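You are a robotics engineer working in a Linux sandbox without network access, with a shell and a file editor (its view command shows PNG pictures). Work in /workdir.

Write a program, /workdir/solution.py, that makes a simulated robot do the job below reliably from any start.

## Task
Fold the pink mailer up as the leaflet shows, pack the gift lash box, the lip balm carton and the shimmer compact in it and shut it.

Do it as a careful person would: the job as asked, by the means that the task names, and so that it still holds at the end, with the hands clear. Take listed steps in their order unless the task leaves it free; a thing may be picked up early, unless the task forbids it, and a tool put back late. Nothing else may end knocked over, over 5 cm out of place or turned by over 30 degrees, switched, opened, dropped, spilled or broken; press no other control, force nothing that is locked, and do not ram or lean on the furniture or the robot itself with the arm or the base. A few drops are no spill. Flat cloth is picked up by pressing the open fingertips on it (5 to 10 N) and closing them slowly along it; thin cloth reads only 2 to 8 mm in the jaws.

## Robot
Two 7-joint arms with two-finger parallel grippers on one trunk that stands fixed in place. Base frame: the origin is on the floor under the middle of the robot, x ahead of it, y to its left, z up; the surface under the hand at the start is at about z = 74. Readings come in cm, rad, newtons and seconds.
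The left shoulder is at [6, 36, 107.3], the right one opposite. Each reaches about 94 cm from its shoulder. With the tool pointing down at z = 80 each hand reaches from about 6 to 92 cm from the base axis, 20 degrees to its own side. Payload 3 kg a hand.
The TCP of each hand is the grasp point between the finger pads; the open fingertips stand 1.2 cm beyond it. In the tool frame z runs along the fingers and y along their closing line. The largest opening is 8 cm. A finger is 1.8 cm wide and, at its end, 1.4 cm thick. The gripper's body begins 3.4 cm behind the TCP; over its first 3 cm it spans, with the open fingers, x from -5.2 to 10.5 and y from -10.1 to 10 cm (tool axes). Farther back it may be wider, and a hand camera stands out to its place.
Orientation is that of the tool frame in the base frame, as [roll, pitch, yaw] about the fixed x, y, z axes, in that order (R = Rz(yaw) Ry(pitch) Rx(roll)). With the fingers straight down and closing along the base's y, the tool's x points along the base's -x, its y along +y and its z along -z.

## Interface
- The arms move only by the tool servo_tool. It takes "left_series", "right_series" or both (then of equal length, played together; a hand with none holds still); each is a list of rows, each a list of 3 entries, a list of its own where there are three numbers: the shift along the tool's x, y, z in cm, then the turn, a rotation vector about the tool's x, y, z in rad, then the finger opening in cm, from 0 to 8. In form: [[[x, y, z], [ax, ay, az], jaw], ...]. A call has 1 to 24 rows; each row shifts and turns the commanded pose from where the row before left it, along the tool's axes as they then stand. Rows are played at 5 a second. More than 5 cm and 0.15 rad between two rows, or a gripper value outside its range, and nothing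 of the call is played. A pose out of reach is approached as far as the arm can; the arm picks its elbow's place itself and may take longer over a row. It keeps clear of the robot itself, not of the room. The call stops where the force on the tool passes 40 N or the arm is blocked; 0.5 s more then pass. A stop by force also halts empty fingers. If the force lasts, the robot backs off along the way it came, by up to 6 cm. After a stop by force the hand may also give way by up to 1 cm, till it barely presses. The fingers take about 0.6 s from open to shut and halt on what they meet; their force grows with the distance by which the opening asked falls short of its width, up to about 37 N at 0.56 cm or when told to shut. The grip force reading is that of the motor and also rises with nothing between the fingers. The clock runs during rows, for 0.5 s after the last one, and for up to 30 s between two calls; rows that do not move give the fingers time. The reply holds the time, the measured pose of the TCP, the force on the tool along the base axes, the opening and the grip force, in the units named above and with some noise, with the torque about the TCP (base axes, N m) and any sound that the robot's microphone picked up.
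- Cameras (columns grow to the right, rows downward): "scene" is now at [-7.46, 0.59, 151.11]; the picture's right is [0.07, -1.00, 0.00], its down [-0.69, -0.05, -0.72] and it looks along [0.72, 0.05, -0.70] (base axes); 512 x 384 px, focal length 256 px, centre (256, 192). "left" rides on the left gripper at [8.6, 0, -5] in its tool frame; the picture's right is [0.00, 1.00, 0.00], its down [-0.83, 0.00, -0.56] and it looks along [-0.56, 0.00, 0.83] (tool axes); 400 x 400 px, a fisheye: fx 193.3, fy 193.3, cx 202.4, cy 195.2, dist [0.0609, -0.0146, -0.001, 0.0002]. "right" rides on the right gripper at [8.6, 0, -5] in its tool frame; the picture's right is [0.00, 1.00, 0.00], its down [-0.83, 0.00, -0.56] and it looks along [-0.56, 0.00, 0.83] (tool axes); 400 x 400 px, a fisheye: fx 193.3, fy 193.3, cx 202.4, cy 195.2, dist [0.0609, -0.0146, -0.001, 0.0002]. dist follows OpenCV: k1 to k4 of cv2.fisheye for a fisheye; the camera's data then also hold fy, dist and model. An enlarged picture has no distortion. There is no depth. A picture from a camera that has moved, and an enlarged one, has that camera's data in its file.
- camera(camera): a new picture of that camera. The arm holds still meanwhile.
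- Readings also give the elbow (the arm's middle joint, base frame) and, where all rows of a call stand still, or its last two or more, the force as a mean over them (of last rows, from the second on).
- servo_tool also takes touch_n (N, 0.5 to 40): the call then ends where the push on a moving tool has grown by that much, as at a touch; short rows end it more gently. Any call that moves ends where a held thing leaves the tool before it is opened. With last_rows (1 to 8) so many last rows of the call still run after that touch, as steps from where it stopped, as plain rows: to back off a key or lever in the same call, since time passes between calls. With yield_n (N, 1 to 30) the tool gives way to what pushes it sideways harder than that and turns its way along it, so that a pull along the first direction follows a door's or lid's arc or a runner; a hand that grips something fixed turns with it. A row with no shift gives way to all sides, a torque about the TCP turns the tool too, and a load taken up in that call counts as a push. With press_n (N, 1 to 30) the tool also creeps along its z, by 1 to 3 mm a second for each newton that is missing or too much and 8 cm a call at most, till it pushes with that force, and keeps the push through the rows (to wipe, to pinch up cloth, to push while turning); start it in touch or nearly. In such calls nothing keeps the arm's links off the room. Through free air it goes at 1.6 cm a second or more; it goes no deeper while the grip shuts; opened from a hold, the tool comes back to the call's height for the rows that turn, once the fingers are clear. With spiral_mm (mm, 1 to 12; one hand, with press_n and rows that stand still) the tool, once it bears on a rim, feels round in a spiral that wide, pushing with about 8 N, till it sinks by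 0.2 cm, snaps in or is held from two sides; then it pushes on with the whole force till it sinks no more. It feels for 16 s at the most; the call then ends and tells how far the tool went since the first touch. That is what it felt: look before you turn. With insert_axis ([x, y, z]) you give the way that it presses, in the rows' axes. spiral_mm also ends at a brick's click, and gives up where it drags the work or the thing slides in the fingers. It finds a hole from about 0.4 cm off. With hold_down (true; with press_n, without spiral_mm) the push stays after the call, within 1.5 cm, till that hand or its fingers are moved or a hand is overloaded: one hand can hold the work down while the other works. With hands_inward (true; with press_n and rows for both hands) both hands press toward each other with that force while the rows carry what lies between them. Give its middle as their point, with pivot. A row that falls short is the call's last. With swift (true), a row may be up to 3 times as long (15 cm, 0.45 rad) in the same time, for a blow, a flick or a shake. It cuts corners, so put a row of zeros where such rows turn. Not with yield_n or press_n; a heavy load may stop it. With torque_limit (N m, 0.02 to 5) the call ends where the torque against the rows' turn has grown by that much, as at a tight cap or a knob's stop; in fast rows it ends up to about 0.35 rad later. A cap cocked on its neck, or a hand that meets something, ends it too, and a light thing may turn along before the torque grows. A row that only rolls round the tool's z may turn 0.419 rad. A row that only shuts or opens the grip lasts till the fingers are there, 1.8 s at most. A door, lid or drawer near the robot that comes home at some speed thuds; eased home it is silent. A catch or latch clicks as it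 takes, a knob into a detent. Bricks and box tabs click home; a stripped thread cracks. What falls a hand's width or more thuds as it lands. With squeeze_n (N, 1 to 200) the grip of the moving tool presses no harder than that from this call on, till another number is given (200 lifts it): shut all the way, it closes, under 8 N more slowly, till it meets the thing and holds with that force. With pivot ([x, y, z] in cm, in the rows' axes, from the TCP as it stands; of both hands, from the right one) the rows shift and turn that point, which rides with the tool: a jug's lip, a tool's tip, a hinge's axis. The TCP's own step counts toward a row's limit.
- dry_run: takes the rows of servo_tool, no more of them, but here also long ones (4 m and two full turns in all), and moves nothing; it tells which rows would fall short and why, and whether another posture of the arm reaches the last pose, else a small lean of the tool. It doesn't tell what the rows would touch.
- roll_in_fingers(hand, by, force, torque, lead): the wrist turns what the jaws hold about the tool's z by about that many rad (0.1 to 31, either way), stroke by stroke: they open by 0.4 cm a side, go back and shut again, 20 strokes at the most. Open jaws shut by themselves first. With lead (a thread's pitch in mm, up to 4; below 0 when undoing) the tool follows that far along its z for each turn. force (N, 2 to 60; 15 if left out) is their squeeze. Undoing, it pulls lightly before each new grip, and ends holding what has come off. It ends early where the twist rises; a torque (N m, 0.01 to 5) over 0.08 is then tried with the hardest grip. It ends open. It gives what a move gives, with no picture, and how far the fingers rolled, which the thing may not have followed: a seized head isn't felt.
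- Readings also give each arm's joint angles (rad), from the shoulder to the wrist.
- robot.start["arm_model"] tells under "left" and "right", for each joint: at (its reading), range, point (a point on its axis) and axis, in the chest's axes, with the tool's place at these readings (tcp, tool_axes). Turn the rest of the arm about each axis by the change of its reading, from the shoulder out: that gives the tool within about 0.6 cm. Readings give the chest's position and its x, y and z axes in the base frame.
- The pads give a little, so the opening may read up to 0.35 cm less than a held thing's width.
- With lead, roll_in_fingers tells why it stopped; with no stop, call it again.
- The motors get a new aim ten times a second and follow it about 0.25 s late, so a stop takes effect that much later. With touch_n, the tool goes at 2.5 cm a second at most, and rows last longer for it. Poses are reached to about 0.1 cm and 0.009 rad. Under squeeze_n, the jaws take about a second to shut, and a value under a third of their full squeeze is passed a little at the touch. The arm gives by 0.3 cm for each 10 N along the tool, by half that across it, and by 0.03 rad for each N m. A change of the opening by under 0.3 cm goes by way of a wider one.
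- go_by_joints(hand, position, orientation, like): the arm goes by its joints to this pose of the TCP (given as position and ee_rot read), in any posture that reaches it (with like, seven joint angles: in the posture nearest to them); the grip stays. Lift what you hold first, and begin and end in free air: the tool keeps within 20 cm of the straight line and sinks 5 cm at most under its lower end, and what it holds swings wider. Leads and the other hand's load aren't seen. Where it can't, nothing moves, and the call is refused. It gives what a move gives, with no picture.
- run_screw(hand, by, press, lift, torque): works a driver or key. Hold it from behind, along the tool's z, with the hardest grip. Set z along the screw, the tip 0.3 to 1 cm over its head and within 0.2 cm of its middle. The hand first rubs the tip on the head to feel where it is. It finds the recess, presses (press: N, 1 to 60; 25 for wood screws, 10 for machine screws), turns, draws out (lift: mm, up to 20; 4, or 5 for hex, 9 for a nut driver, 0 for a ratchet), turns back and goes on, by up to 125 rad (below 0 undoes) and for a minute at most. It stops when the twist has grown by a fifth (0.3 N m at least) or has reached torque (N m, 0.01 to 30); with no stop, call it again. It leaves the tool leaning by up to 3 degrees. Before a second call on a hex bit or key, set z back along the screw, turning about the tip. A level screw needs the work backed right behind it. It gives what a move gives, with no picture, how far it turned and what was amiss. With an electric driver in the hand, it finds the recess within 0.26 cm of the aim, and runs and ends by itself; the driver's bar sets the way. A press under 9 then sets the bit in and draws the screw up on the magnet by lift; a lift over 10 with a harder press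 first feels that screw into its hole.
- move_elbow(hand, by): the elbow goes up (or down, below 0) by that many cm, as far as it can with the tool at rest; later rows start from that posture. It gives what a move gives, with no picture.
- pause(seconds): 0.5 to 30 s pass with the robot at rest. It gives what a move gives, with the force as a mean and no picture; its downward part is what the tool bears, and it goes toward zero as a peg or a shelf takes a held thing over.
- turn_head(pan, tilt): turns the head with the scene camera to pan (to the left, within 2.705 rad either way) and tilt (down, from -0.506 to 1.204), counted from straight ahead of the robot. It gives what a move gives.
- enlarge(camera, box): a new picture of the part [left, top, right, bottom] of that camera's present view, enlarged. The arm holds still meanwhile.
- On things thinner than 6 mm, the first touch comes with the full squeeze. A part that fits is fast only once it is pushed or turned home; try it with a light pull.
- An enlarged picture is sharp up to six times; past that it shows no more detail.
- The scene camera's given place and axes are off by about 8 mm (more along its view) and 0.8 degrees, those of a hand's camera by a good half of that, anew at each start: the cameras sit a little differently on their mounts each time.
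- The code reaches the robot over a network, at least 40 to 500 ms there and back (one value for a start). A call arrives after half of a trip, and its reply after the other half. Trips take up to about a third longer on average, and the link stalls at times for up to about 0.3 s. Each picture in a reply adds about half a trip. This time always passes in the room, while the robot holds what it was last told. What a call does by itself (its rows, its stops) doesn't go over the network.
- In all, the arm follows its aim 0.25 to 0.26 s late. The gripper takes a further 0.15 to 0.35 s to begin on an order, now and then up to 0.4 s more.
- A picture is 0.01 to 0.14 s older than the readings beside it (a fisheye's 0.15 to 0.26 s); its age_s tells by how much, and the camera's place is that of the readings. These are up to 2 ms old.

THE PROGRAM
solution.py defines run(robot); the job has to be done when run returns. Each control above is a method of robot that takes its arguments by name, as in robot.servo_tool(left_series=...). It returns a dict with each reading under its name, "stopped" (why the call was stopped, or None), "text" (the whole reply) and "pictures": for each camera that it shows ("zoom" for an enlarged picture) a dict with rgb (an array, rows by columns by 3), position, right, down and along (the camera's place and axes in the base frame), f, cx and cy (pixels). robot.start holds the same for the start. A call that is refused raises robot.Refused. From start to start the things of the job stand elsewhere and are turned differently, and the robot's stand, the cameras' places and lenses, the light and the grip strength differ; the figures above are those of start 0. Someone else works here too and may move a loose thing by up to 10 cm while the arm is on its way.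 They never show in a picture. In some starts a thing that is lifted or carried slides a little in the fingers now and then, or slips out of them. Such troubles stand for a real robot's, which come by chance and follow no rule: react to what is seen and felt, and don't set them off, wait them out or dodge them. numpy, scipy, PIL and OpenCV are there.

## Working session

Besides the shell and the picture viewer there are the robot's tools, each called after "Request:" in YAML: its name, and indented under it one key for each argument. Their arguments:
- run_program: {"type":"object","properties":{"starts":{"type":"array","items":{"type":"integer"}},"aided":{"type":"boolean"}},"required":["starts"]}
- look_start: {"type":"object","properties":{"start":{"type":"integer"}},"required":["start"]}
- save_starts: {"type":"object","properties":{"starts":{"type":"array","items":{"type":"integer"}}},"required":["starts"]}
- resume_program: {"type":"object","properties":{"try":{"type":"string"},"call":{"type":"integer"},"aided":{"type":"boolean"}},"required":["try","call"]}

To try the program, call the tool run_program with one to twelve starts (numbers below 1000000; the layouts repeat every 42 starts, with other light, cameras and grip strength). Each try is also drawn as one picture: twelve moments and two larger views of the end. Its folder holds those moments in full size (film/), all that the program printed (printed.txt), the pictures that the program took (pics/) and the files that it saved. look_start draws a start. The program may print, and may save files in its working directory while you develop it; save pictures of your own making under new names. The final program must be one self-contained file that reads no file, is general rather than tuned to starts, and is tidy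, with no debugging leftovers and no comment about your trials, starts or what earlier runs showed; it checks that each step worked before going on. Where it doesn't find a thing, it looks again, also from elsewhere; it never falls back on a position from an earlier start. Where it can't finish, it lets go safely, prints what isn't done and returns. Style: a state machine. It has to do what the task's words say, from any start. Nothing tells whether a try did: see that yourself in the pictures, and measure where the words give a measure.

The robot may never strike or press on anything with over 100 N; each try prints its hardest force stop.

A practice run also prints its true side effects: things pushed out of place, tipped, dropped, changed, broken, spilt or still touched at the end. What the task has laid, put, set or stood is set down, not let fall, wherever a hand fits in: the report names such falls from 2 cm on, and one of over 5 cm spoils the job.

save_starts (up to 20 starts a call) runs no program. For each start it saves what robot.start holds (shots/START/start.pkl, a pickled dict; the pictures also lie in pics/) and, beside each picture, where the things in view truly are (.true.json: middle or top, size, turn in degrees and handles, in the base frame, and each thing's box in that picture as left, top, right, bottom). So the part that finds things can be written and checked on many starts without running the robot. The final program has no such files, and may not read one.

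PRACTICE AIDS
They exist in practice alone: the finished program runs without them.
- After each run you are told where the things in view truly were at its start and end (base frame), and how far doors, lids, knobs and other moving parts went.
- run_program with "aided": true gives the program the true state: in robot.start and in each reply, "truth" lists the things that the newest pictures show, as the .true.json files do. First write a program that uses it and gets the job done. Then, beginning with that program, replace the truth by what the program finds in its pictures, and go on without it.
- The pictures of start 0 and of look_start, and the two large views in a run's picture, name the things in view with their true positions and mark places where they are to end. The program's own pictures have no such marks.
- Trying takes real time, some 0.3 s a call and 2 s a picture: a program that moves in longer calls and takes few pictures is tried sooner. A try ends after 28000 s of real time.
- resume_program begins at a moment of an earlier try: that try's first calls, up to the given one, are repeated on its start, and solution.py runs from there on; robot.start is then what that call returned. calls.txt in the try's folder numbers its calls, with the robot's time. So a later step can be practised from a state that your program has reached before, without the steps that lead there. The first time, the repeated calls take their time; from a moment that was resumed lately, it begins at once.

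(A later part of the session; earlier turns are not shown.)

Request:
run_program:
  starts: [85,128,129,58,53,47]
  aided: true

```text
start 85: the program ran to its end; ended at 1251 s after 629 calls; force stops 0; side effects: none; picture: runs/066_start85/film.png
truly, at the start (base frame, cm): pink mailer middle [55.9, 10.0, 74.1], turned -86.0 degrees; gift lash box middle [69.8, -24.9, 75.4], turned -7.0 degrees; pink mailer inside top [56.3, 10.0, 74.3], turned -86.0 degrees; lip balm carton middle [61.1, -23.9, 75.4], turned -7.0 degrees; shimmer compact middle [52.4, -22.8, 75.4], turned -97.0 degrees; pink mailer left back ear middle [64.3, 23.5, 74.1], turned to 0.0 degrees (shut 90.0, open 0.0); gift board middle [61.1, -23.9, 74.3], turned -97.0 degrees; pink mailer back wall middle [65.5, 10.7, 74.1], turned to -0.0 degrees (shut 90.0, open 0.0); pink mailer left outer wall middle [54.9, 23.4, 74.1], turned to 0.0 degrees (shut 90.0, open 0.0); pink mailer left wall top middle [54.6, 26.9, 74.1], turned to 0.0 degrees (shut 90.0, open 0.0); pink mailer right inner wall middle [57.5, -10.4, 74.1], turned to 0.0 degrees (shut 90.0, open 0.0); pink mailer left lid wing middle [74.1, 23.0, 74.1], turned to 0.0 degrees (shut 90.0, open 0.0); pink mailer lid middle [74.8, 11.5, 74.1], turned to 0.0 degrees (shut 90.0, open 0.0); pink mailer left inner wall middle [54.4, 30.3, 74.1], turned to 0.0 degrees (shut 90.0, open 0.0); pink mailer right wall top middle [57.3, -6.9, 74.1], turned to 0.0 degrees (shut 90.0, open 0.0); pink mailer left front ear middle [45.6, 22.1, 74.1], turned to -0.0 degrees (shut 90.0, open 0.0)
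truly, at the end (base frame, cm): pink mailer middle [54.1, 14.7, 74.1], turned -94.0 degrees; gift lash box middle [54.4, 20.0, 75.1], turned -95.0 degrees; lip balm carton middle [53.5, 9.5, 75.1], turned -95.0 degrees; shimmer compact middle [54.2, 14.6, 75.1], turned -117.0 degrees; pink mailer left lid wing middle [54.4, 23.8, 81.9], turned to 93.5 degrees (shut 90.0, open 0.0); pink mailer left wall top middle [54.7, 24.7, 80.5], turned to 87.6 degrees (shut 90.0, open 0.0); pink mailer left outer wall middle [54.7, 25.0, 77.3], turned to 89.6 degrees (shut 90.0, open 0.0); pink mailer tuck flap middle [47.2, 15.2, 86.6], turned to 45.0 degrees (shut 90.0, open 0.0); pink mailer left inner wall middle [54.7, 24.3, 77.4], turned to 91.7 degrees (shut 90.0, open 0.0); pink mailer lid middle [55.2, 14.6, 83.8], turned to 56.6 degrees (shut 90.0, open 0.0)
truly, parts that move: pink mailer left back ear turns from 90 (shut) to 0 (open) degrees: 0 at the start, -48.8 to 145.2 on the way, 89.6 at the end; pink mailer back wall turns from 90 (shut) to 0 (open) degrees: -0 at the start, -0.1 to 153.5 on the way, 90.4 at the end; pink mailer left outer wall turns from 90 (shut) to 0 (open) degrees: 0 at the start, 0 to 90.4 on the way, 89.6 at the end; pink mailer left wall top turns from 90 (shut) to 0 (open) degrees: 0 at the start, 0 to 97.7 on the way, 87.6 at the end; pink mailer right inner wall turns from 90 (shut) to 0 (open) degrees: 0 at the start, 0 to 118.3 on the way, 94.6 at the end; pink mailer left lid wing turns from 90 (shut) to 0 (open) degrees: 0 at the start, 0 to 172 on the way, 93.5 at the end; pink mailer lid turns from 90 (shut) to 0 (open) degrees: 0 at the start, -2.9 to 91.5 on the way, 56.6 at the end; pink mailer left inner wall turns from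 90 (shut) to 0 (open) degrees: 0 at the start, 0 to 109.1 on the way, 91.7 at the end

start 128: the program ran to its end; ended at 991 s after 476 calls; force stops 0; side effects: none; picture: runs/066_start128/film.png
truly, at the start (base frame, cm): pink mailer middle [54.4, 25.4, 74.1], turned -91.0 degrees; gift lash box middle [56.0, -25.9, 75.4], turned -152.0 degrees; pink mailer inside top [54.8, 25.4, 74.3], turned -91.0 degrees; lip balm carton middle [63.7, -21.8, 75.4], turned -152.0 degrees; shimmer compact middle [71.5, -17.6, 75.4], turned 118.0 degrees; gift board middle [63.7, -21.8, 74.3], turned 118.0 degrees; pink mailer back wall middle [63.9, 25.2, 74.1], turned to -0.0 degrees (shut 90.0, open 0.0); pink mailer right outer wall middle [54.1, 11.9, 74.1], turned to 0.0 degrees (shut 90.0, open 0.0); pink mailer right back ear middle [63.5, 12.4, 74.1], turned to 0.0 degrees (shut 90.0, open 0.0); pink mailer front wall middle [44.8, 25.6, 74.1], turned to 0.0 degrees (shut 90.0, open 0.0); pink mailer right wall top middle [54.0, 8.4, 74.1], turned to 0.0 degrees (shut 90.0, open 0.0); pink mailer right front ear middle [44.7, 12.8, 74.1], turned to -0.0 degrees (shut 90.0, open 0.0); pink mailer right inner wall middle [53.9, 5.0, 74.1], turned to 0.0 degrees (shut 90.0, open 0.0); pink mailer left outer wall middle [54.6, 38.9, 74.1], turned to 0.0 degrees (shut 90.0, open 0.0); pink mailer lid middle [73.3, 25.0, 74.1], turned to 0.0 degrees (shut 90.0, open 0.0); pink mailer left back ear middle [64.1, 38.1, 74.1], turned to 0.0 degrees (shut 90.0, open 0.0)
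truly, at the end (base frame, cm): pink mailer middle [52.3, 15.0, 74.1], turned -90.0 degrees; pink mailer left wall top middle [52.3, 25.1, 80.5], turned to 88.0 degrees (shut 90.0, open 0.0); pink mailer left outer wall middle [52.3, 25.4, 77.3], turned to 89.6 degrees (shut 90.0, open 0.0); pink mailer left inner wall middle [52.3, 24.7, 77.4], turned to 91.3 degrees (shut 90.0, open 0.0); pink mailer left lid wing middle [52.3, 24.1, 77.9], turned to 94.5 degrees (shut 90.0, open 0.0); pink mailer front wall middle [45.8, 15.0, 77.3], turned to 87.5 degrees (shut 90.0, open 0.0); pink mailer lid middle [52.4, 15.0, 80.2], turned to 90.9 degrees (shut 90.0, open 0.0)
truly, parts that move: pink mailer back wall turns from 90 (shut) to 0 (open) degrees: -0 at the start, -0.1 to 151.9 on the way, 91.2 at the end; pink mailer right outer wall turns from 90 (shut) to 0 (open) degrees: 0 at the start, -0.1 to 90.6 on the way, 89.6 at the end; pink mailer right back ear turns from 90 (shut) to 0 (open) degrees: 0 at the start, -43.3 to 147.9 on the way, 89.6 at the end; pink mailer front wall turns from 90 (shut) to 0 (open) degrees: 0 at the start, 0 to 98.3 on the way, 87.5 at the end; pink mailer right wall top turns from 90 (shut) to 0 (open) degrees: 0 at the start, -0.4 to 87.8 on the way, 85.6 at the end; pink mailer right front ear turns from 90 (shut) to 0 (open) degrees: -0 at the start, -0 to 156.8 on the way, 89.5 at the end; pink mailer right inner wall turns from 90 (shut) to 0 (open) degrees: 0 at the start, 0 to 111.8 on the way, 93.8 at the end; pink mailer left outer wall turns from 90 (shut) to 0 (open) degrees: 0 at the start, 0 to 90.4 on the way, 89.6 at the end

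start 129: the program ran to its end; ended at 785 s after 332 calls; force stops 3, the hardest at 44 N; side effects: none; picture: runs/066_start129/film.png
truly, at the start (base frame, cm): pink mailer middle [53.2, 16.0, 74.1], turned -73.0 degrees; gift lash box middle [63.6, -16.9, 75.4], turned 71.0 degrees; pink mailer inside top [53.5, 16.1, 74.3], turned -73.0 degrees; lip balm carton middle [60.6, -25.2, 75.4], turned 71.0 degrees; shimmer compact middle [57.7, -33.5, 75.4], turned -19.0 degrees; pink mailer back wall middle [62.3, 18.8, 74.1], turned to -0.0 degrees (shut 90.0, open 0.0); pink mailer left lid wing middle [68.0, 32.6, 74.1], turned to 0.0 degrees (shut 90.0, open 0.0); pink mailer lid middle [71.3, 21.5, 74.1], turned to 0.0 degrees (shut 90.0, open 0.0); pink mailer left back ear middle [58.4, 31.0, 74.1], turned to 0.0 degrees (shut 90.0, open 0.0); gift board middle [60.6, -25.2, 74.3], turned -19.0 degrees; pink mailer tuck flap middle [79.9, 24.2, 74.1], turned to -0.0 degrees (shut 90.0, open 0.0); pink mailer left outer wall middle [49.2, 28.9, 74.1], turned to 0.0 degrees (shut 90.0, open 0.0); pink mailer left wall top middle [48.2, 32.2, 74.1], turned to 0.0 degrees (shut 90.0, open 0.0); pink mailer right lid wing middle [74.8, 10.5, 74.1], turned to 0.0 degrees (shut 90.0, open 0.0); pink mailer right back ear middle [65.9, 6.4, 74.1], turned to 0.0 degrees (shut 90.0, open 0.0); pink mailer left inner wall middle [47.2, 35.5, 74.1], turned to 0.0 degrees (shut 90.0, open 0.0)
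truly, at the end (base frame, cm): pink mailer middle [52.8, 14.5, 74.1], turned -91.0 degrees; gift lash box middle [63.6, -16.9, 75.4], turned 71.0 degrees; pink mailer inside top [53.2, 14.5, 74.3], turned -91.0 degrees; lip balm carton middle [60.6, -25.2, 75.4], turned 71.0 degrees; shimmer compact middle [57.7, -33.5, 75.4], turned -19.0 degrees; pink mailer left wall top middle [53.0, 28.6, 79.4], turned to 55.8 degrees (shut 90.0, open 0.0); pink mailer left inner wall middle [53.0, 25.6, 80.8], turned to 51.8 degrees (shut 90.0, open 0.0); pink mailer left lid wing middle [60.2, 25.9, 86.8], turned to 1.0 degrees (shut 90.0, open 0.0); pink mailer left front ear middle [49.1, 24.6, 77.4], turned to 87.9 degrees (shut 90.0, open 0.0); pink mailer left outer wall middle [53.0, 26.8, 76.6], turned to 51.5 degrees (shut 90.0, open 0.0); pink mailer left back ear middle [56.7, 24.7, 77.4], turned to 84.0 degrees (shut 90.0, open 0.0); pink mailer tuck flap middle [60.7, 14.3, 95.7], turned to -0.0 degrees (shut 90.0, open 0.0); gift board middle [60.6, -25.2, 74.3], turned -19.0 degrees
truly, parts that move: pink mailer back wall turns from 90 (shut) to 0 (open) degrees: -0 at the start, -0 to 152.3 on the way, 86 at the end; pink mailer left lid wing turns from 90 (shut) to 0 (open) degrees: 0 at the start, 0 to 12.7 on the way, 1 at the end; pink mailer lid turns from 90 (shut) to 0 (open) degrees: 0 at the start, -0.1 to 11.4 on the way, -0 at the end; pink mailer left back ear turns from 90 (shut) to 0 (open) degrees: 0 at the start, -44.8 to 147.1 on the way, 84 at the end; pink mailer tuck flap turns from 90 (shut) to 0 (open) degrees: -0 at the start, -0 to -0 on the way, -0 at the end; pink mailer left outer wall turns from 90 (shut) to 0 (open) degrees: 0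 at the start, 0 to 90.4 on the way, 51.5 at the end; pink mailer left wall top turns from 90 (shut) to 0 (open) degrees: 0 at the start, 0 to 98.4 on the way, 55.8 at the end; pink mailer right lid wing turns from 90 (shut) to 0 (open) degrees: 0 at the start, 0 to 0 on the way, 0 at the end

start 58: the program ran to its end; ended at 176 s after 108 calls; force stops 0; side effects: pr box left dust is still touched; picture: runs/066_start58/film.png
truly, at the start (base frame, cm): pink mailer middle [40.1, 17.3, 74.1], turned -67.0 degrees; gift lash box middle [50.5, -17.9, 75.4], turned 64.0 degrees; pink mailer inside top [40.4, 17.4, 74.3], turned -67.0 degrees; lip balm carton middle [46.7, -25.8, 75.4], turned 64.0 degrees; shimmer compact middle [42.9, -33.8, 75.4], turned -26.0 degrees; gift board middle [46.7, -25.8, 74.3], turned -26.0 degrees; pink mailer lid middle [57.5, 24.6, 74.1], turned to 0.0 degrees (shut 90.0, open 0.0); pink mailer back wall middle [48.9, 21.0, 74.1], turned to -0.0 degrees (shut 90.0, open 0.0); pink mailer right lid wing middle [62.1, 14.0, 74.1], turned to 0.0 degrees (shut 90.0, open 0.0); pink mailer right back ear middle [53.7, 9.1, 74.1], turned to 0.0 degrees (shut 90.0, open 0.0); pink mailer tuck flap middle [65.9, 28.1, 74.1], turned to -0.0 degrees (shut 90.0, open 0.0); pink mailer left lid wing middle [53.2, 35.3, 74.1], turned to 0.0 degrees (shut 90.0, open 0.0); pink mailer right outer wall middle [45.3, 4.8, 74.1], turned to 0.0 degrees (shut 90.0, open 0.0); pink mailer left back ear middle [43.8, 32.8, 74.1], turned to 0.0 degrees (shut 90.0, open 0.0); pink mailer right wall top middle [46.6, 1.6, 74.1], turned to 0.0 degrees (shut 90.0, open 0.0); pink mailer right inner wall middle [47.9, -1.5,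 74.1], turned to 0.0 degrees (shut 90.0, open 0.0)
truly, at the end (base frame, cm): pink mailer middle [43.2, 23.0, 75.8], turned -90.0 degrees; gift lash box middle [50.5, -17.9, 75.4], turned 64.0 degrees; pink mailer inside top [43.5, 23.0, 76.1], turned -90.0 degrees; lip balm carton middle [46.7, -25.8, 75.4], turned 64.0 degrees; shimmer compact middle [42.9, -33.8, 75.4], turned -26.0 degrees; pink mailer left lid wing middle [61.7, 34.4, 80.9], turned to 3.5 degrees (shut 90.0, open 0.0); pink mailer front wall middle [34.6, 23.1, 76.4], turned to 52.9 degrees (shut 90.0, open 0.0); pink mailer left back ear middle [52.4, 35.8, 78.3], turned to 0.1 degrees (shut 90.0, open 0.0); pink mailer lid middle [61.5, 22.8, 80.5], turned to 0.3 degrees (shut 90.0, open 0.0); pink mailer right front ear middle [34.5, 10.2, 76.1], turned to -0.0 degrees (shut 90.0, open 0.0); pink mailer tuck flap middle [70.3, 22.7, 82.8], turned to -0.6 degrees (shut 90.0, open 0.0); pink mailer back wall middle [52.5, 22.9, 78.1], turned to 1.8 degrees (shut 90.0, open 0.0); pink mailer left front ear middle [34.7, 35.9, 76.6], turned to 0.0 degrees (shut 90.0, open 0.0); pink mailer right outer wall middle [43.1, 9.5, 75.6], turned to 1.3 degrees (shut 90.0, open 0.0); pink mailer left outer wall middle [43.3, 36.5, 76.1], turned to 0.0 degrees (shut 90.0, open 0.0); pink mailer left wall top middle [43.3, 40.0, 76.2], turned to -0.0 degrees (shut 90.0, open 0.0)
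truly, parts that move: pink mailer lid turns from 90 (shut) to 0 (open) degrees: 0 at the start, 0 to 0.8 on the way, 0.3 at the end; pink mailer back wall turns from 90 (shut) to 0 (open) degrees: -0 at the start, -0 to 1.9 on the way, 1.8 at the end; pink mailer right lid wing turns from 90 (shut) to 0 (open) degrees: 0 at the start, 0 to 0 on the way, 0 at the end; pink mailer right back ear turns from 90 (shut) to 0 (open) degrees: 0 at the start, 0 to 0.1 on the way, 0.1 at the end; pink mailer tuck flap turns from 90 (shut) to 0 (open) degrees: -0 at the start, -0.7 to -0 on the way, -0.6 at the end; pink mailer left lid wing turns from 90 (shut) to 0 (open) degrees: 0 at the start, 0 to 4.3 on the way, 3.5 at the end; pink mailer right outer wall turns from 90 (shut) to 0 (open) degrees: 0 at the start, 0 to 1.9 on the way, 1.3 at the end; pink mailer left back ear turns from 90 (shut) to 0 (open) degrees: 0 at the start, 0 to 0.1 on the way, 0.1 at the end

start 53: the program ran to its end; ended at 1225 s after 618 calls; force stops 0; side effects: none; picture: runs/066_start53/film.png
truly, at the start (base frame, cm): pink mailer middle [63.9, 20.6, 74.1], turned -61.0 degrees; gift lash box middle [67.1, -22.9, 75.4], turned -180.0 degrees; pink mailer inside top [64.2, 20.8, 74.3], turned -61.0 degrees; lip balm carton middle [75.9, -22.8, 75.4], turned -180.0 degrees; shimmer compact middle [84.7, -22.8, 75.4], turned 90.0 degrees; gift board middle [75.9, -22.8, 74.3], turned 90.0 degrees; pink mailer left front ear middle [49.4, 27.4, 74.1], turned to -0.0 degrees (shut 90.0, open 0.0); pink mailer front wall middle [55.5, 16.1, 74.1], turned to 0.0 degrees (shut 90.0, open 0.0); pink mailer left outer wall middle [57.4, 32.5, 74.1], turned to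 0.0 degrees (shut 90.0, open 0.0); pink mailer left wall top middle [55.7, 35.5, 74.1], turned to 0.0 degrees (shut 90.0, open 0.0); pink mailer left inner wall middle [54.1, 38.5, 74.1], turned to 0.0 degrees (shut 90.0, open 0.0); pink mailer right front ear middle [61.7, 4.8, 74.1], turned to -0.0 degrees (shut 90.0, open 0.0); pink mailer right inner wall middle [73.6, 2.7, 74.1], turned to 0.0 degrees (shut 90.0, open 0.0); pink mailer left back ear middle [66.0, 36.4, 74.1], turned to 0.0 degrees (shut 90.0, open 0.0); pink mailer back wall middle [72.3, 25.2, 74.1], turned to -0.0 degrees (shut 90.0, open 0.0); pink mailer right wall top middle [72.0, 5.7, 74.1], turned to 0.0 degrees (shut 90.0, open 0.0)
truly, at the end (base frame, cm): pink mailer middle [51.1, 15.0, 74.1], turned -89.0 degrees; pink mailer left wall top middle [50.9, 25.0, 80.5], turned to 87.9 degrees (shut 90.0, open 0.0); pink mailer left outer wall middle [50.9, 25.3, 77.3], turned to 89.6 degrees (shut 90.0, open 0.0); pink mailer left inner wall middle [50.9, 24.6, 77.4], turned to 91.4 degrees (shut 90.0, open 0.0); pink mailer left lid wing middle [50.9, 24.0, 77.9], turned to 94.3 degrees (shut 90.0, open 0.0); pink mailer lid middle [51.2, 15.0, 80.2], turned to 91.0 degrees (shut 90.0, open 0.0); pink mailer front wall middle [44.5, 14.8, 77.3], turned to 86.5 degrees (shut 90.0, open 0.0); pink mailer tuck flap middle [45.0, 14.8, 77.2], turned to 88.6 degrees (shut 90.0, open 0.0)
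truly, parts that move: pink mailer left front ear turns from 90 (shut) to 0 (open) degrees: -0 at the start, -0 to 156.4 on the way, 89.5 at the end; pink mailer front wall turns from 90 (shut) to 0 (open) degrees: 0 at the start, 0 to 97.9 on the way, 86.5 at the end; pink mailer left outer wall turns from 90 (shut) to 0 (open) degrees: 0 at the start, -1.8 to 90.4 on the way, 89.6 at the end; pink mailer left wall top turns from 90 (shut) to 0 (open) degrees: 0 at the start, -0.1 to 97.4 on the way, 87.9 at the end; pink mailer left inner wall turns from 90 (shut) to 0 (open) degrees: 0 at the start, 0 to 109.4 on the way, 91.4 at the end; pink mailer right front ear turns from 90 (shut) to 0 (open) degrees: -0 at the start, -0.1 to 158.8 on the way, 89.5 at the end; pink mailer right inner wall turns from 90 (shut) to 0 (open) degrees: 0 at the start, 0 to 115.1 on the way, 95 at the end; pink mailer left back ear turns from 90 (shut) to 0 (open) degrees: 0 at the start, -46.6 to 146.8 on the way, 89.6 at the end

start 47: the program ran to its end; ended at 1281 s after 612 calls; force stops 0; side effects: none; picture: runs/066_start47/film.png
truly, at the start (base frame, cm): pink mailer middle [44.5, 10.3, 74.1], turned -59.0 degrees; gift lash box middle [41.0, -32.3, 75.4], turned 173.0 degrees; pink mailer inside top [44.8, 10.5, 74.3], turned -59.0 degrees; lip balm carton middle [49.7, -33.3, 75.4], turned 173.0 degrees; shimmer compact middle [58.5, -34.4, 75.4], turned 83.0 degrees; pink mailer right outer wall middle [51.4, -1.3, 74.1], turned to 0.0 degrees (shut 90.0, open 0.0); pink mailer right wall top middle [53.2, -4.3, 74.1], turned to 0.0 degrees (shut 90.0, open 0.0); pink mailer right back ear middle [59.2, 4.1, 74.1], turned to 0.0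 degrees (shut 90.0, open 0.0); pink mailer right front ear middle [43.0, -5.6, 74.1], turned to -0.0 degrees (shut 90.0, open 0.0); pink mailer back wall middle [52.7, 15.2, 74.1], turned to -0.0 degrees (shut 90.0, open 0.0); pink mailer front wall middle [36.3, 5.4, 74.1], turned to 0.0 degrees (shut 90.0, open 0.0); pink mailer right inner wall middle [55.0, -7.2, 74.1], turned to 0.0 degrees (shut 90.0, open 0.0); pink mailer right lid wing middle [66.8, 10.2, 74.1], turned to 0.0 degrees (shut 90.0, open 0.0); pink mailer lid middle [60.7, 20.1, 74.1], turned to 0.0 degrees (shut 90.0, open 0.0); gift board middle [49.7, -33.3, 74.3], turned 83.0 degrees; pink mailer left outer wall middle [37.5, 21.9, 74.1], turned to 0.0 degrees (shut 90.0, open 0.0)
truly, at the end (base frame, cm): pink mailer middle [54.8, 14.1, 74.1], turned -98.0 degrees; gift lash box middle [55.3, 19.4, 75.1], turned 82.0 degrees; pink mailer inside top [55.2, 14.1, 74.3], turned -98.0 degrees; lip balm carton middle [53.6, 8.9, 75.1], turned 83.0 degrees; shimmer compact middle [54.7, 14.1, 75.1], turned 73.0 degrees; gift board middle [49.7, -33.3, 74.3], turned 83.0 degrees; pink mailer left lid wing middle [55.7, 23.1, 81.8], turned to 93.6 degrees (shut 90.0, open 0.0); pink mailer left wall top middle [56.2, 24.1, 80.5], turned to 88.7 degrees (shut 90.0, open 0.0); pink mailer tuck flap middle [47.8, 15.2, 86.3], turned to 45.8 degrees (shut 90.0, open 0.0); pink mailer left outer wall middle [56.3, 24.4, 77.3], turned to 89.6 degrees (shut 90.0, open 0.0); pink mailer left inner wall middle [56.2, 23.7, 77.4], turned to 90.7 degrees (shut 90.0, open 0.0)
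truly, parts that move: pink mailer right outer wall turns from 90 (shut) to 0 (open) degrees: 0 at the start, -0.7 to 90.4 on the way, 89.6 at the end; pink mailer right wall top turns from 90 (shut) to 0 (open) degrees: 0 at the start, -0.1 to 89.4 on the way, 86.6 at the end; pink mailer right back ear turns from 90 (shut) to 0 (open) degrees: 0 at the start, -47.2 to 147.6 on the way, 89.6 at the end; pink mailer right front ear turns from 90 (shut) to 0 (open) degrees: -0 at the start, -0 to 156.7 on the way, 89.6 at the end; pink mailer back wall turns from 90 (shut) to 0 (open) degrees: -0 at the start, -0 to 153 on the way, 91.2 at the end; pink mailer front wall turns from 90 (shut) to 0 (open) degrees: 0 at the start, 0 to 99.3 on the way, 91.2 at the end; pink mailer right inner wall turns from 90 (shut) to 0 (open) degrees: 0 at the start, 0 to 121.9 on the way, 92.7 at the end; pink mailer right lid wing turns from 90 (shut) to 0 (open) degrees: 0 at the start, 0 to 172 on the way, 90.6 at the end
```

```bash
cd /workdir; for s in 85 128 129 58 53 47; do echo "=== $s"; grep -E "Could not|TROUBLE|text:|lies|packed|Not done|HALT|Error|Traceback|L[0-9]+ .*(recover|shut)" runs/066_start$s/printed.txt | cut -c1-210; done
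```

```text
=== 85
Could not roll in the right side: INJECTED ('roll_in', 'self.arms.go(side, *path', 1, 1.0).
L12 #207 t432 recover a0.79 2s (53.2,22.0,-91.4) err[ 0.05 -0.11  0.11] ri=44 rr=34 ro=49 |fr~54
Could not roll in the left side: INJECTED ('raise_flap', 'path[-1].shifted', 2, 0.6).
L16 #275 t566 recover a0.81 2s (52.1,14.9,-90.0) err[ 0.03 -0.16 -0.21] li=1 lr=1 lo=44 |fr~88
Could not pack the gift lash box: stopped in row 5 (right hand): the force on the tool changed by as much as was asked; the commanded pose now lies on the row's line, as far along as the tool got.
L19 #324 t654 recover a0.78 1s (52.0,14.9,-90.0) err[-0.02 -0.21 -0.39]  |
   lies [-5.3  -0.01  1.1 ] -91.0
   lies [ 5.11 -0.05  1.1 ] -91.0
   lies [-0.02  0.18  1.1 ] -113.0
Could not fold the tuck flap: INJECTED ('fold_tuck', 'np.linspace(start, 92', 1, 0.5).
L27 #437 t829 recover a0.76 1s (50.8,14.9,-90.3) err[ 0.01 -0.2  -0.18]  |tu~19
L32 #506 t954 shut a0.67 1s (50.6,14.9,-90.0) err[ 0.   -0.11 -0.21]  |
Could not shut the lid: INJECTED ('shut', '*path, step=1', 1, 0.45).
L33 #525 t1002 recover a0.78 3s (52.2,14.9,-88.3) err[ 0.01 -0.05 -0.03]  |LID~24 tu~60
L34 #528 t1002 shut a0.78 1s (52.2,14.9,-88.3) err[ 0.01 -0.06  0.02]  |
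L35 #547 t1060 shut a0.72 2s (52.9,14.8,-90.5) err[ 0.03 -0.06  0.17]  |LID~53 tu~42
Could not shut the lid: the lid does not stay shut.
L36 #561 t1088 recover a0.74 3s (52.9,14.8,-90.5) err[ 0.03 -0.07  0.15]  |LID~53 tu~43
L37 #564 t1088 shut a0.74 1s (52.9,14.8,-90.5) err[ 0.03 -0.07  0.11] lw=94(88) |
L38 #584 t1147 shut a0.77 2s (53.4,14.8,-91.9) err[ 0.04 -0.06  0.26] lw=94(85) |LID~54 tu~44
Could not shut the lid: the lid does not stay shut.
L39 #598 t1178 recover a0.73 3s (53.4,14.8,-91.9) err[ 0.04 -0.07  0.14] lw=94(83) |LID~55 tu~43
L40 #601 t1178 shut a0.74 1s (53.4,14.8,-91.9) err[ 0.04 -0.06  0.17] lw=94(81) |
L41 #622 t1238 shut a0.77 2s (54.1,14.7,-93.6) err[ 0.01 -0.05  0.01] lw=94(79) |LID~57 tu~44
Could not shut the lid: the lid does not stay shut.
Not done: shut the lid.
=== 128
Could not roll in the right side: INJECTED ('roll_in', 'self.arms.go(side, *path', 1, 0.3).
L12 #210 t460 recover a0.77 2s (53.5,21.8,-92.5) err[0.04 0.05 0.11] ri=1(8) rr=18(12) ro=48 |fr~53
   lies [-5.39  0.07  1.1 ] -90.0
   lies [ 5.2  -0.35  1.1 ] -90.0
   lies [-0.03  0.16  1.1 ] 102.0
L27 #427 t865 shut a0.69 1s (52.3,15.1,-90.0) err[ 0.   -0.04  0.21]  |
Could not shut the lid: INJECTED ('shut', '*path, step=1', 1, 1.0).
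L28 #448 t921 recover a0.70 3s (52.2,15.0,-89.7) err[-0.03 -0.04  0.18]  |LID~86 tu~81
L29 #451 t921 shut a0.74 1s (52.2,15.0,-89.7) err[-0.04  0.06  0.19]  |
L30 #469 t976 shut a0.79 2s (52.3,15.0,-90.0) err[-0.03 -0.01 -0.01]  |LID~95 tu~89
The mailer is packed and shut.
=== 129
Could not roll in the right side: INJECTED ('roll_in', 'self.arms.go(side, *path', 1, 0.55).
L12 #199 t471 recover a0.78 2s (53.2,21.8,-91.7) err[0.02 0.13 0.02] ri=2(15) rr=37(24) ro=49 |fr~54
Could not roll in the left side: INJECTED ('latch', 'at(z, 1.1) for z in (2.5', 2, 1.0).
L16 #270 t640 recover a0.74 2s (52.2,14.9,-90.3) err[-0.03 -0.01 -0.  ] lr=56(51) li=52(57) lo=52 |fr~85
   text: left joints allow a turn about the tool's z of: [4.363, -2.793] stops so far: 1, the hardest at 44 N stopped in row 9 (left hand): the force on the tool passed its limit at 44 N (the readings are from 
Could not roll in the left side: stopped in row 9 (left hand): the force on the tool passed its limit at 44 N (the readings are from after the stop); the commanded pose is now the measured one.
L17 #294 t696 recover a0.75 2s (52.4,14.7,-90.5) err[-0.01  0.02 -0.08] lr=56 li=52 lo=52 |fr~85
   text: left joints allow a turn about the tool's z of: [4.363, -2.793] stops so far: 2, the hardest at 44 N stopped in row 19 (left hand): the force on the tool passed its limit at 40 N (the readings are from
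Could not roll in the left side: stopped in row 19 (left hand): the force on the tool passed its limit at 40 N (the readings are from after the stop); the commanded pose is now the measured one.
L18 #316 t748 recover a0.75 2s (52.7,14.6,-90.8) err[-0.03 -0.   -0.11] lr=56(48) li=52(60) lo=52 |fr~85
   text: left joints allow a turn about the tool's z of: [4.363, -2.793] stops so far: 3, the hardest at 44 N stopped in row 18 (left hand): the force on the tool passed its limit at 43 N (the readings are from
Could not roll in the left side: stopped in row 18 (left hand): the force on the tool passed its limit at 43 N (the readings are from after the stop); the commanded pose is now the measured one.
Not done: roll in the left side, pack the gift lash box, pack the lip balm carton, pack the shimmer compact, fold the tuck flap, fold the right wing, fold the left wing, shut the lid.
=== 58
   text: right joints allow a turn about the tool's z of: [1.745, -0.698]
Could not fold up the back wall: the right hand fell 13 cm short.
   text: right joints allow a turn about the tool's z of: [1.745, 0.0]
Could not let go and look again: the right hand fell 7 cm short.
   text: right joints allow a turn about the tool's z of: [1.745, 0.0]
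Could not let go and look again: the right hand fell 7 cm short.
   text: right joints allow a turn about the tool's z of: [1.745, 0.0]
Could not let go and look again: the right hand fell 7 cm short.
   text: right joints allow a turn about the tool's z of: [1.745, 0.0]
Could not take the hands away: the right hand fell 7 cm short.
   text: right joints allow a turn about the tool's z of: [1.745, 0.0]
Could not take the hands away: the right hand fell 7 cm short.
Not done: fold up the back wall, fold in the left ears, fold in the right ears, roll in the right side, roll in the left side, pack the gift lash box, pack the lip balm carton, pack the shimmer compact, fold th
=== 53
Could not fold up the front wall: INJECTED ('lift_front', 'edge - 6.3 + np.sqrt', 1, 0.6).
L2 #51 t95 recover a0.89 1s (63.8,20.8,-61.7) err[ 0.1  -0.01  0.09] fr=6 |
Could not fold up the back wall: INJECTED ('start_back', 'arms.move({-1', 1, 0.5).
L6 #122 t237 recover a0.89 1s (54.6,24.2,-89.8) err[ 0.12  0.04 -0.05] fr=48 |ba~0
Could not roll in the right side: INJECTED ('raise_flap', 'path[-1].shifted', 1, 0.25).
L16 #272 t565 recover a0.85 2s (53.3,21.8,-91.7) err[ 0.11  0.06 -0.18] ri=1 rr=1 ro=17 |fr~53
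Could not roll in the left side: INJECTED ('raise_flap', '21.8', 3, 1.0).
L21 #340 t706 recover a0.85 2s (51.7,14.9,-90.3) err[ 0.12  0.06 -0.09] li=0 lr=0 lo=0 |fr~84
Could not pack the gift lash box: stopped in row 5 (right hand): the force on the tool changed by as much as was asked; the commanded pose now lies on the row's line, as far along as the tool got.
L25 #402 t826 recover a0.81 1s (50.4,14.8,-89.7) err[ 0.08  0.03 -0.42]  |
   lies [-5.31  0.04  1.1 ] 90.0
   lies [ 5.5  -0.05  1.1 ] 90.0
   lies [-0.02  0.06  1.1 ] 80.0
L37 #566 t1099 shut a0.67 1s (50.9,15.0,-88.6) err[ 0.07  0.02 -0.01] rw=86(103) |
Could not shut the lid: INJECTED ('shut', '(6.5, 6.1', 1, 0.3).
L38 #589 t1156 recover a0.74 3s (51.0,15.0,-88.5) err[ 0.05  0.01 -0.  ] rw=89(104) |LID~89 tu~90
L39 #592 t1156 shut a0.74 1s (51.0,15.0,-88.5) err[ 0.05 -0.    0.01] rw=89(105) |
L40 #610 t1208 shut a0.78 3s (51.1,15.0,-88.6) err[ 0.06  0.   -0.18] rw=89(107) |LID~87 tu~90
The mailer is packed and shut.
=== 47
Could not fold up the back wall: INJECTED ('carry', 'self.grasp.raised(0.4)', 1, 0.5).
L3 #70 t131 recover a0.87 2s (46.3,19.5,-69.3) err[0.03 0.   0.11] fr=54 |ba~0
Could not fold up the back wall: INJECTED ('fold_back', 'range(120, 137', 1, 0.5).
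L6 #133 t264 recover a0.83 2s (44.7,28.3,-81.5) err[ 0.05  0.01 -0.08]  |fr~53 ba~81
Could not fold in the left ears: INJECTED ('fold_ears', '1.6 * out', 1, 0.6).
L11 #193 t412 recover a0.83 2s (53.2,22.2,-87.8) err[ 0.01 -0.02  0.04] lfe=87 lbe=3 |fr~54
   lies [-5.16  0.03  1.1 ] 90.0
   lies [ 5.15 -0.28  1.1 ] 91.0
   lies [-0.08  0.09  1.1 ] 81.0
Could not fold the tuck flap: INJECTED ('fold_tuck', 'np.linspace(start, 92', 1, 1.0).
L28 #429 t876 recover a0.73 1s (52.1,14.8,-90.0) err[-0.02 -0.05 -0.31]  |tu~45
L32 #485 t978 shut a0.66 1s (52.3,14.8,-90.0) err[-0.04 -0.03 -0.19]  |
Could not shut the lid: INJECTED ('shut', '*path, step=1', 1, 0.65).
L33 #506 t1030 recover a0.76 3s (52.7,14.6,-91.9) err[ 0.   -0.02 -0.09]  |LID~38 tu~69
L34 #509 t1030 shut a0.78 1s (52.7,14.6,-91.9) err[-0.   -0.02 -0.05]  |
L35 #529 t1090 shut a0.81 2s (53.3,14.5,-93.9) err[ 0.05 -0.    0.08]  |LID~52 tu~48
Could not shut the lid: the lid does not stay shut.
L36 #543 t1115 recover a0.77 3s (53.3,14.5,-93.9) err[0.02 0.   0.19] lw=94(89) |LID~52 tu~49
L37 #546 t1115 shut a0.78 1s (53.3,14.5,-93.9) err[0.02 0.   0.14] lw=94(88) |
L38 #567 t1176 shut a0.81 3s (54.0,14.3,-96.1) err[0.03 0.03 0.  ] rw=91(101) |LID~56 tu~46
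Could not shut the lid: the lid does not stay shut.
L39 #581 t1204 recover a0.80 3s (54.0,14.3,-96.1) err[0.03 0.03 0.06] rw=91(101) |LID~55 tu~45
L40 #584 t1204 shut a0.81 1s (54.0,14.3,-96.1) err[0.05 0.04 0.02] rw=91(101) |
L41 #605 t1266 shut a0.80 3s (54.8,14.1,-98.3) err[ 0.04 -0.01  0.03] lw=94(100) |LID~56 tu~46
Could not shut the lid: the lid does not stay shut.
Not done: shut the lid.
```

```bash
cd /workdir && awk '/== fold_back/{f=1} f' runs/066_start58/printed.txt | cut -c1-230 | head -40; tail -22 runs/066_start58/calls.txt | cut -c1-160 | head -14
```

```text
== fold_back [] #59 t98
. #61 withdraw:1191 r e[-0.07 -0.02  0.  ] 0d F[-1. -0.  1.] w7.97/0
. #62 take_front:1206 r e[ 0.1  -0.   -0.01] 0d F[ 0.  1. -0.] w6.01/0
. #63 take_front:1207 r e[ 0.09 -0.03 -0.05] 0d F[0. 0. 0.] w6.01/0
. #64 take_front:1208 r e[0.17 0.01 0.17] 0d F[1. 0. 4.] w0.27/22
. #65 step_aside:1195 l e[-0.06  0.13  0.19] 0d F[ 0.  0. -0.] w8.02/0
. #67 carry:1243 r e[0.01 0.03 0.18] 0d F[-1.  2.  3.] w0.29/22
. #68 withdraw:1191 l e[ 0.03 -0.09 -0.17] 0d F[0. 0. 0.] w8.02/0
. #69 stand_front:1221 r e[0.06 0.02 0.14] 1d F[ 0. -1.  3.] w0.29/22
. #70 let_go:1230 r e[0.06 0.01 0.14] 1d F[ 1. -1. -0.] w6.04/0
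. #71 let_go:1232 r e[-0.07 -0.15  0.04] 0d F[-0. -1. -1.] w6.04/0
. #72 withdraw:1191 r e[-0.04 -0.03 -0.09] 0d F[-1.  0. -0.] w7.98/0
L3 #75 t126 square_up a0.90 1s (43.2,23.1,-90.3) err[0.05 0.09 0.16] fr=53 |
. #76 withdraw:1191 r e[ 0.04 -0.03 -0.08] 0d F[1. 0. 1.] w7.98/0
. #77 take_front:1206 r e[-0.01  0.11 -0.12] 0d F[ 0. -0.  0.] w6.01/0
. #78 take_front:1207 r e[ 0.1   0.03 -0.05] 0d F[ 0.  0. -0.] w6.01/0
. #79 take_front:1208 r e[0.12 0.06 0.04] 0d F[1. 0. 2.] w0.27/22
. #80 stand_front:1221 r e[ 0.08 -0.02  0.03] 0d F[ 0. -0.  3.] w0.27/22
. #82 start_back:1430 l e[-0.03  0.1   0.06] 0d F[-0.  1. -0.] w0.02/17
. #83 start_back:1431 r e[ 0.   -0.08 -0.09] 0d F[-0.  0.  0.] w0.27/23
. #84 start_back:1432 l e[-0.07  0.11  0.1 ] 0d F[ 0.  0. -0.] w0.02/17
. #85 start_back:1434 l e[0.08 0.11 0.05] 0d F[-1. -0. -1.] w0.02/18
. #85 start_back:1434 r e[0.02 0.03 0.02] 0d F[-1. -1.  5.] w0.27/21
. #86 start_back:1437 r e[0.01 0.02 0.02] 0d F[-0. -0.  1.] w5.98/0
   text: right joints allow a turn about the tool's z of: [1.745, -0.698]
! #88 start_back:1439 r e[-12.68  -1.96  -2.42] 94d F[-0. -0.  0.] w7.97/0 q[ 1.4  0.5 -0.2  2.  -0.9  0.6  0.4]
Could not fold up the back wall: the right hand fell 13 cm short.
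== recover [] #88 t155
! #90 free_hands:1271 r e[ 0.32  0.   -0.47] 0d F[-0.  0. -0.] w7.97/0 q[ 1.4  0.5 -0.2  2.  -0.9  0.6  0.4]
   text: right joints allow a turn about the tool's z of: [1.745, 0.0]
! #92 free_hands:1273 r e[ 3.15 -0.   -5.99] 0d F[ 1.  0. -1.] w7.97/0 q[ 1.4  0.5 -0.2  2.  -0.9  0.6  0.4]
Could not let go and look again: the right hand fell 7 cm short.
== recover [] #92 t159
! #94 free_hands:1271 r e[ 0.32  0.01 -0.51] 0d F[-1.  0.  1.] w7.97/0 q[ 1.4  0.5 -0.2  2.  -0.9  0.6  0.4]
   text: right joints allow a turn about the tool's z of: [1.745, 0.0]
! #96 free_hands:1273 r e[ 3.15  0.01 -5.99] 0d F[ 0. -0.  1.] w7.97/0 q[ 1.4  0.5 -0.2  2.  -0.9  0.6  0.4]
Could not let go and look again: the right hand fell 7 cm short.
== recover [] #96 t163
! #98 free_hands:1271 r e[ 0.32  0.01 -0.51] 0d F[0. 1. 0.] w7.97/0 q[ 1.4  0.5 -0.2  2.  -0.9  0.6  0.4]
   text: right joints allow a turn about the tool's z of: [1.745, 0.0]
87 153.4 s servo_tool
88 154.8 s servo_tool
89 156.2 s servo_tool
90 157.2 s servo_tool
91 158.0 s servo_tool
92 159.0 s servo_tool
93 160.4 s servo_tool
94 161.4 s servo_tool
95 162.2 s servo_tool
96 163.2 s servo_tool
97 164.6 s servo_tool
98 165.5 s servo_tool
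99 166.3 s servo_tool
100 167.3 s servo_tool
```

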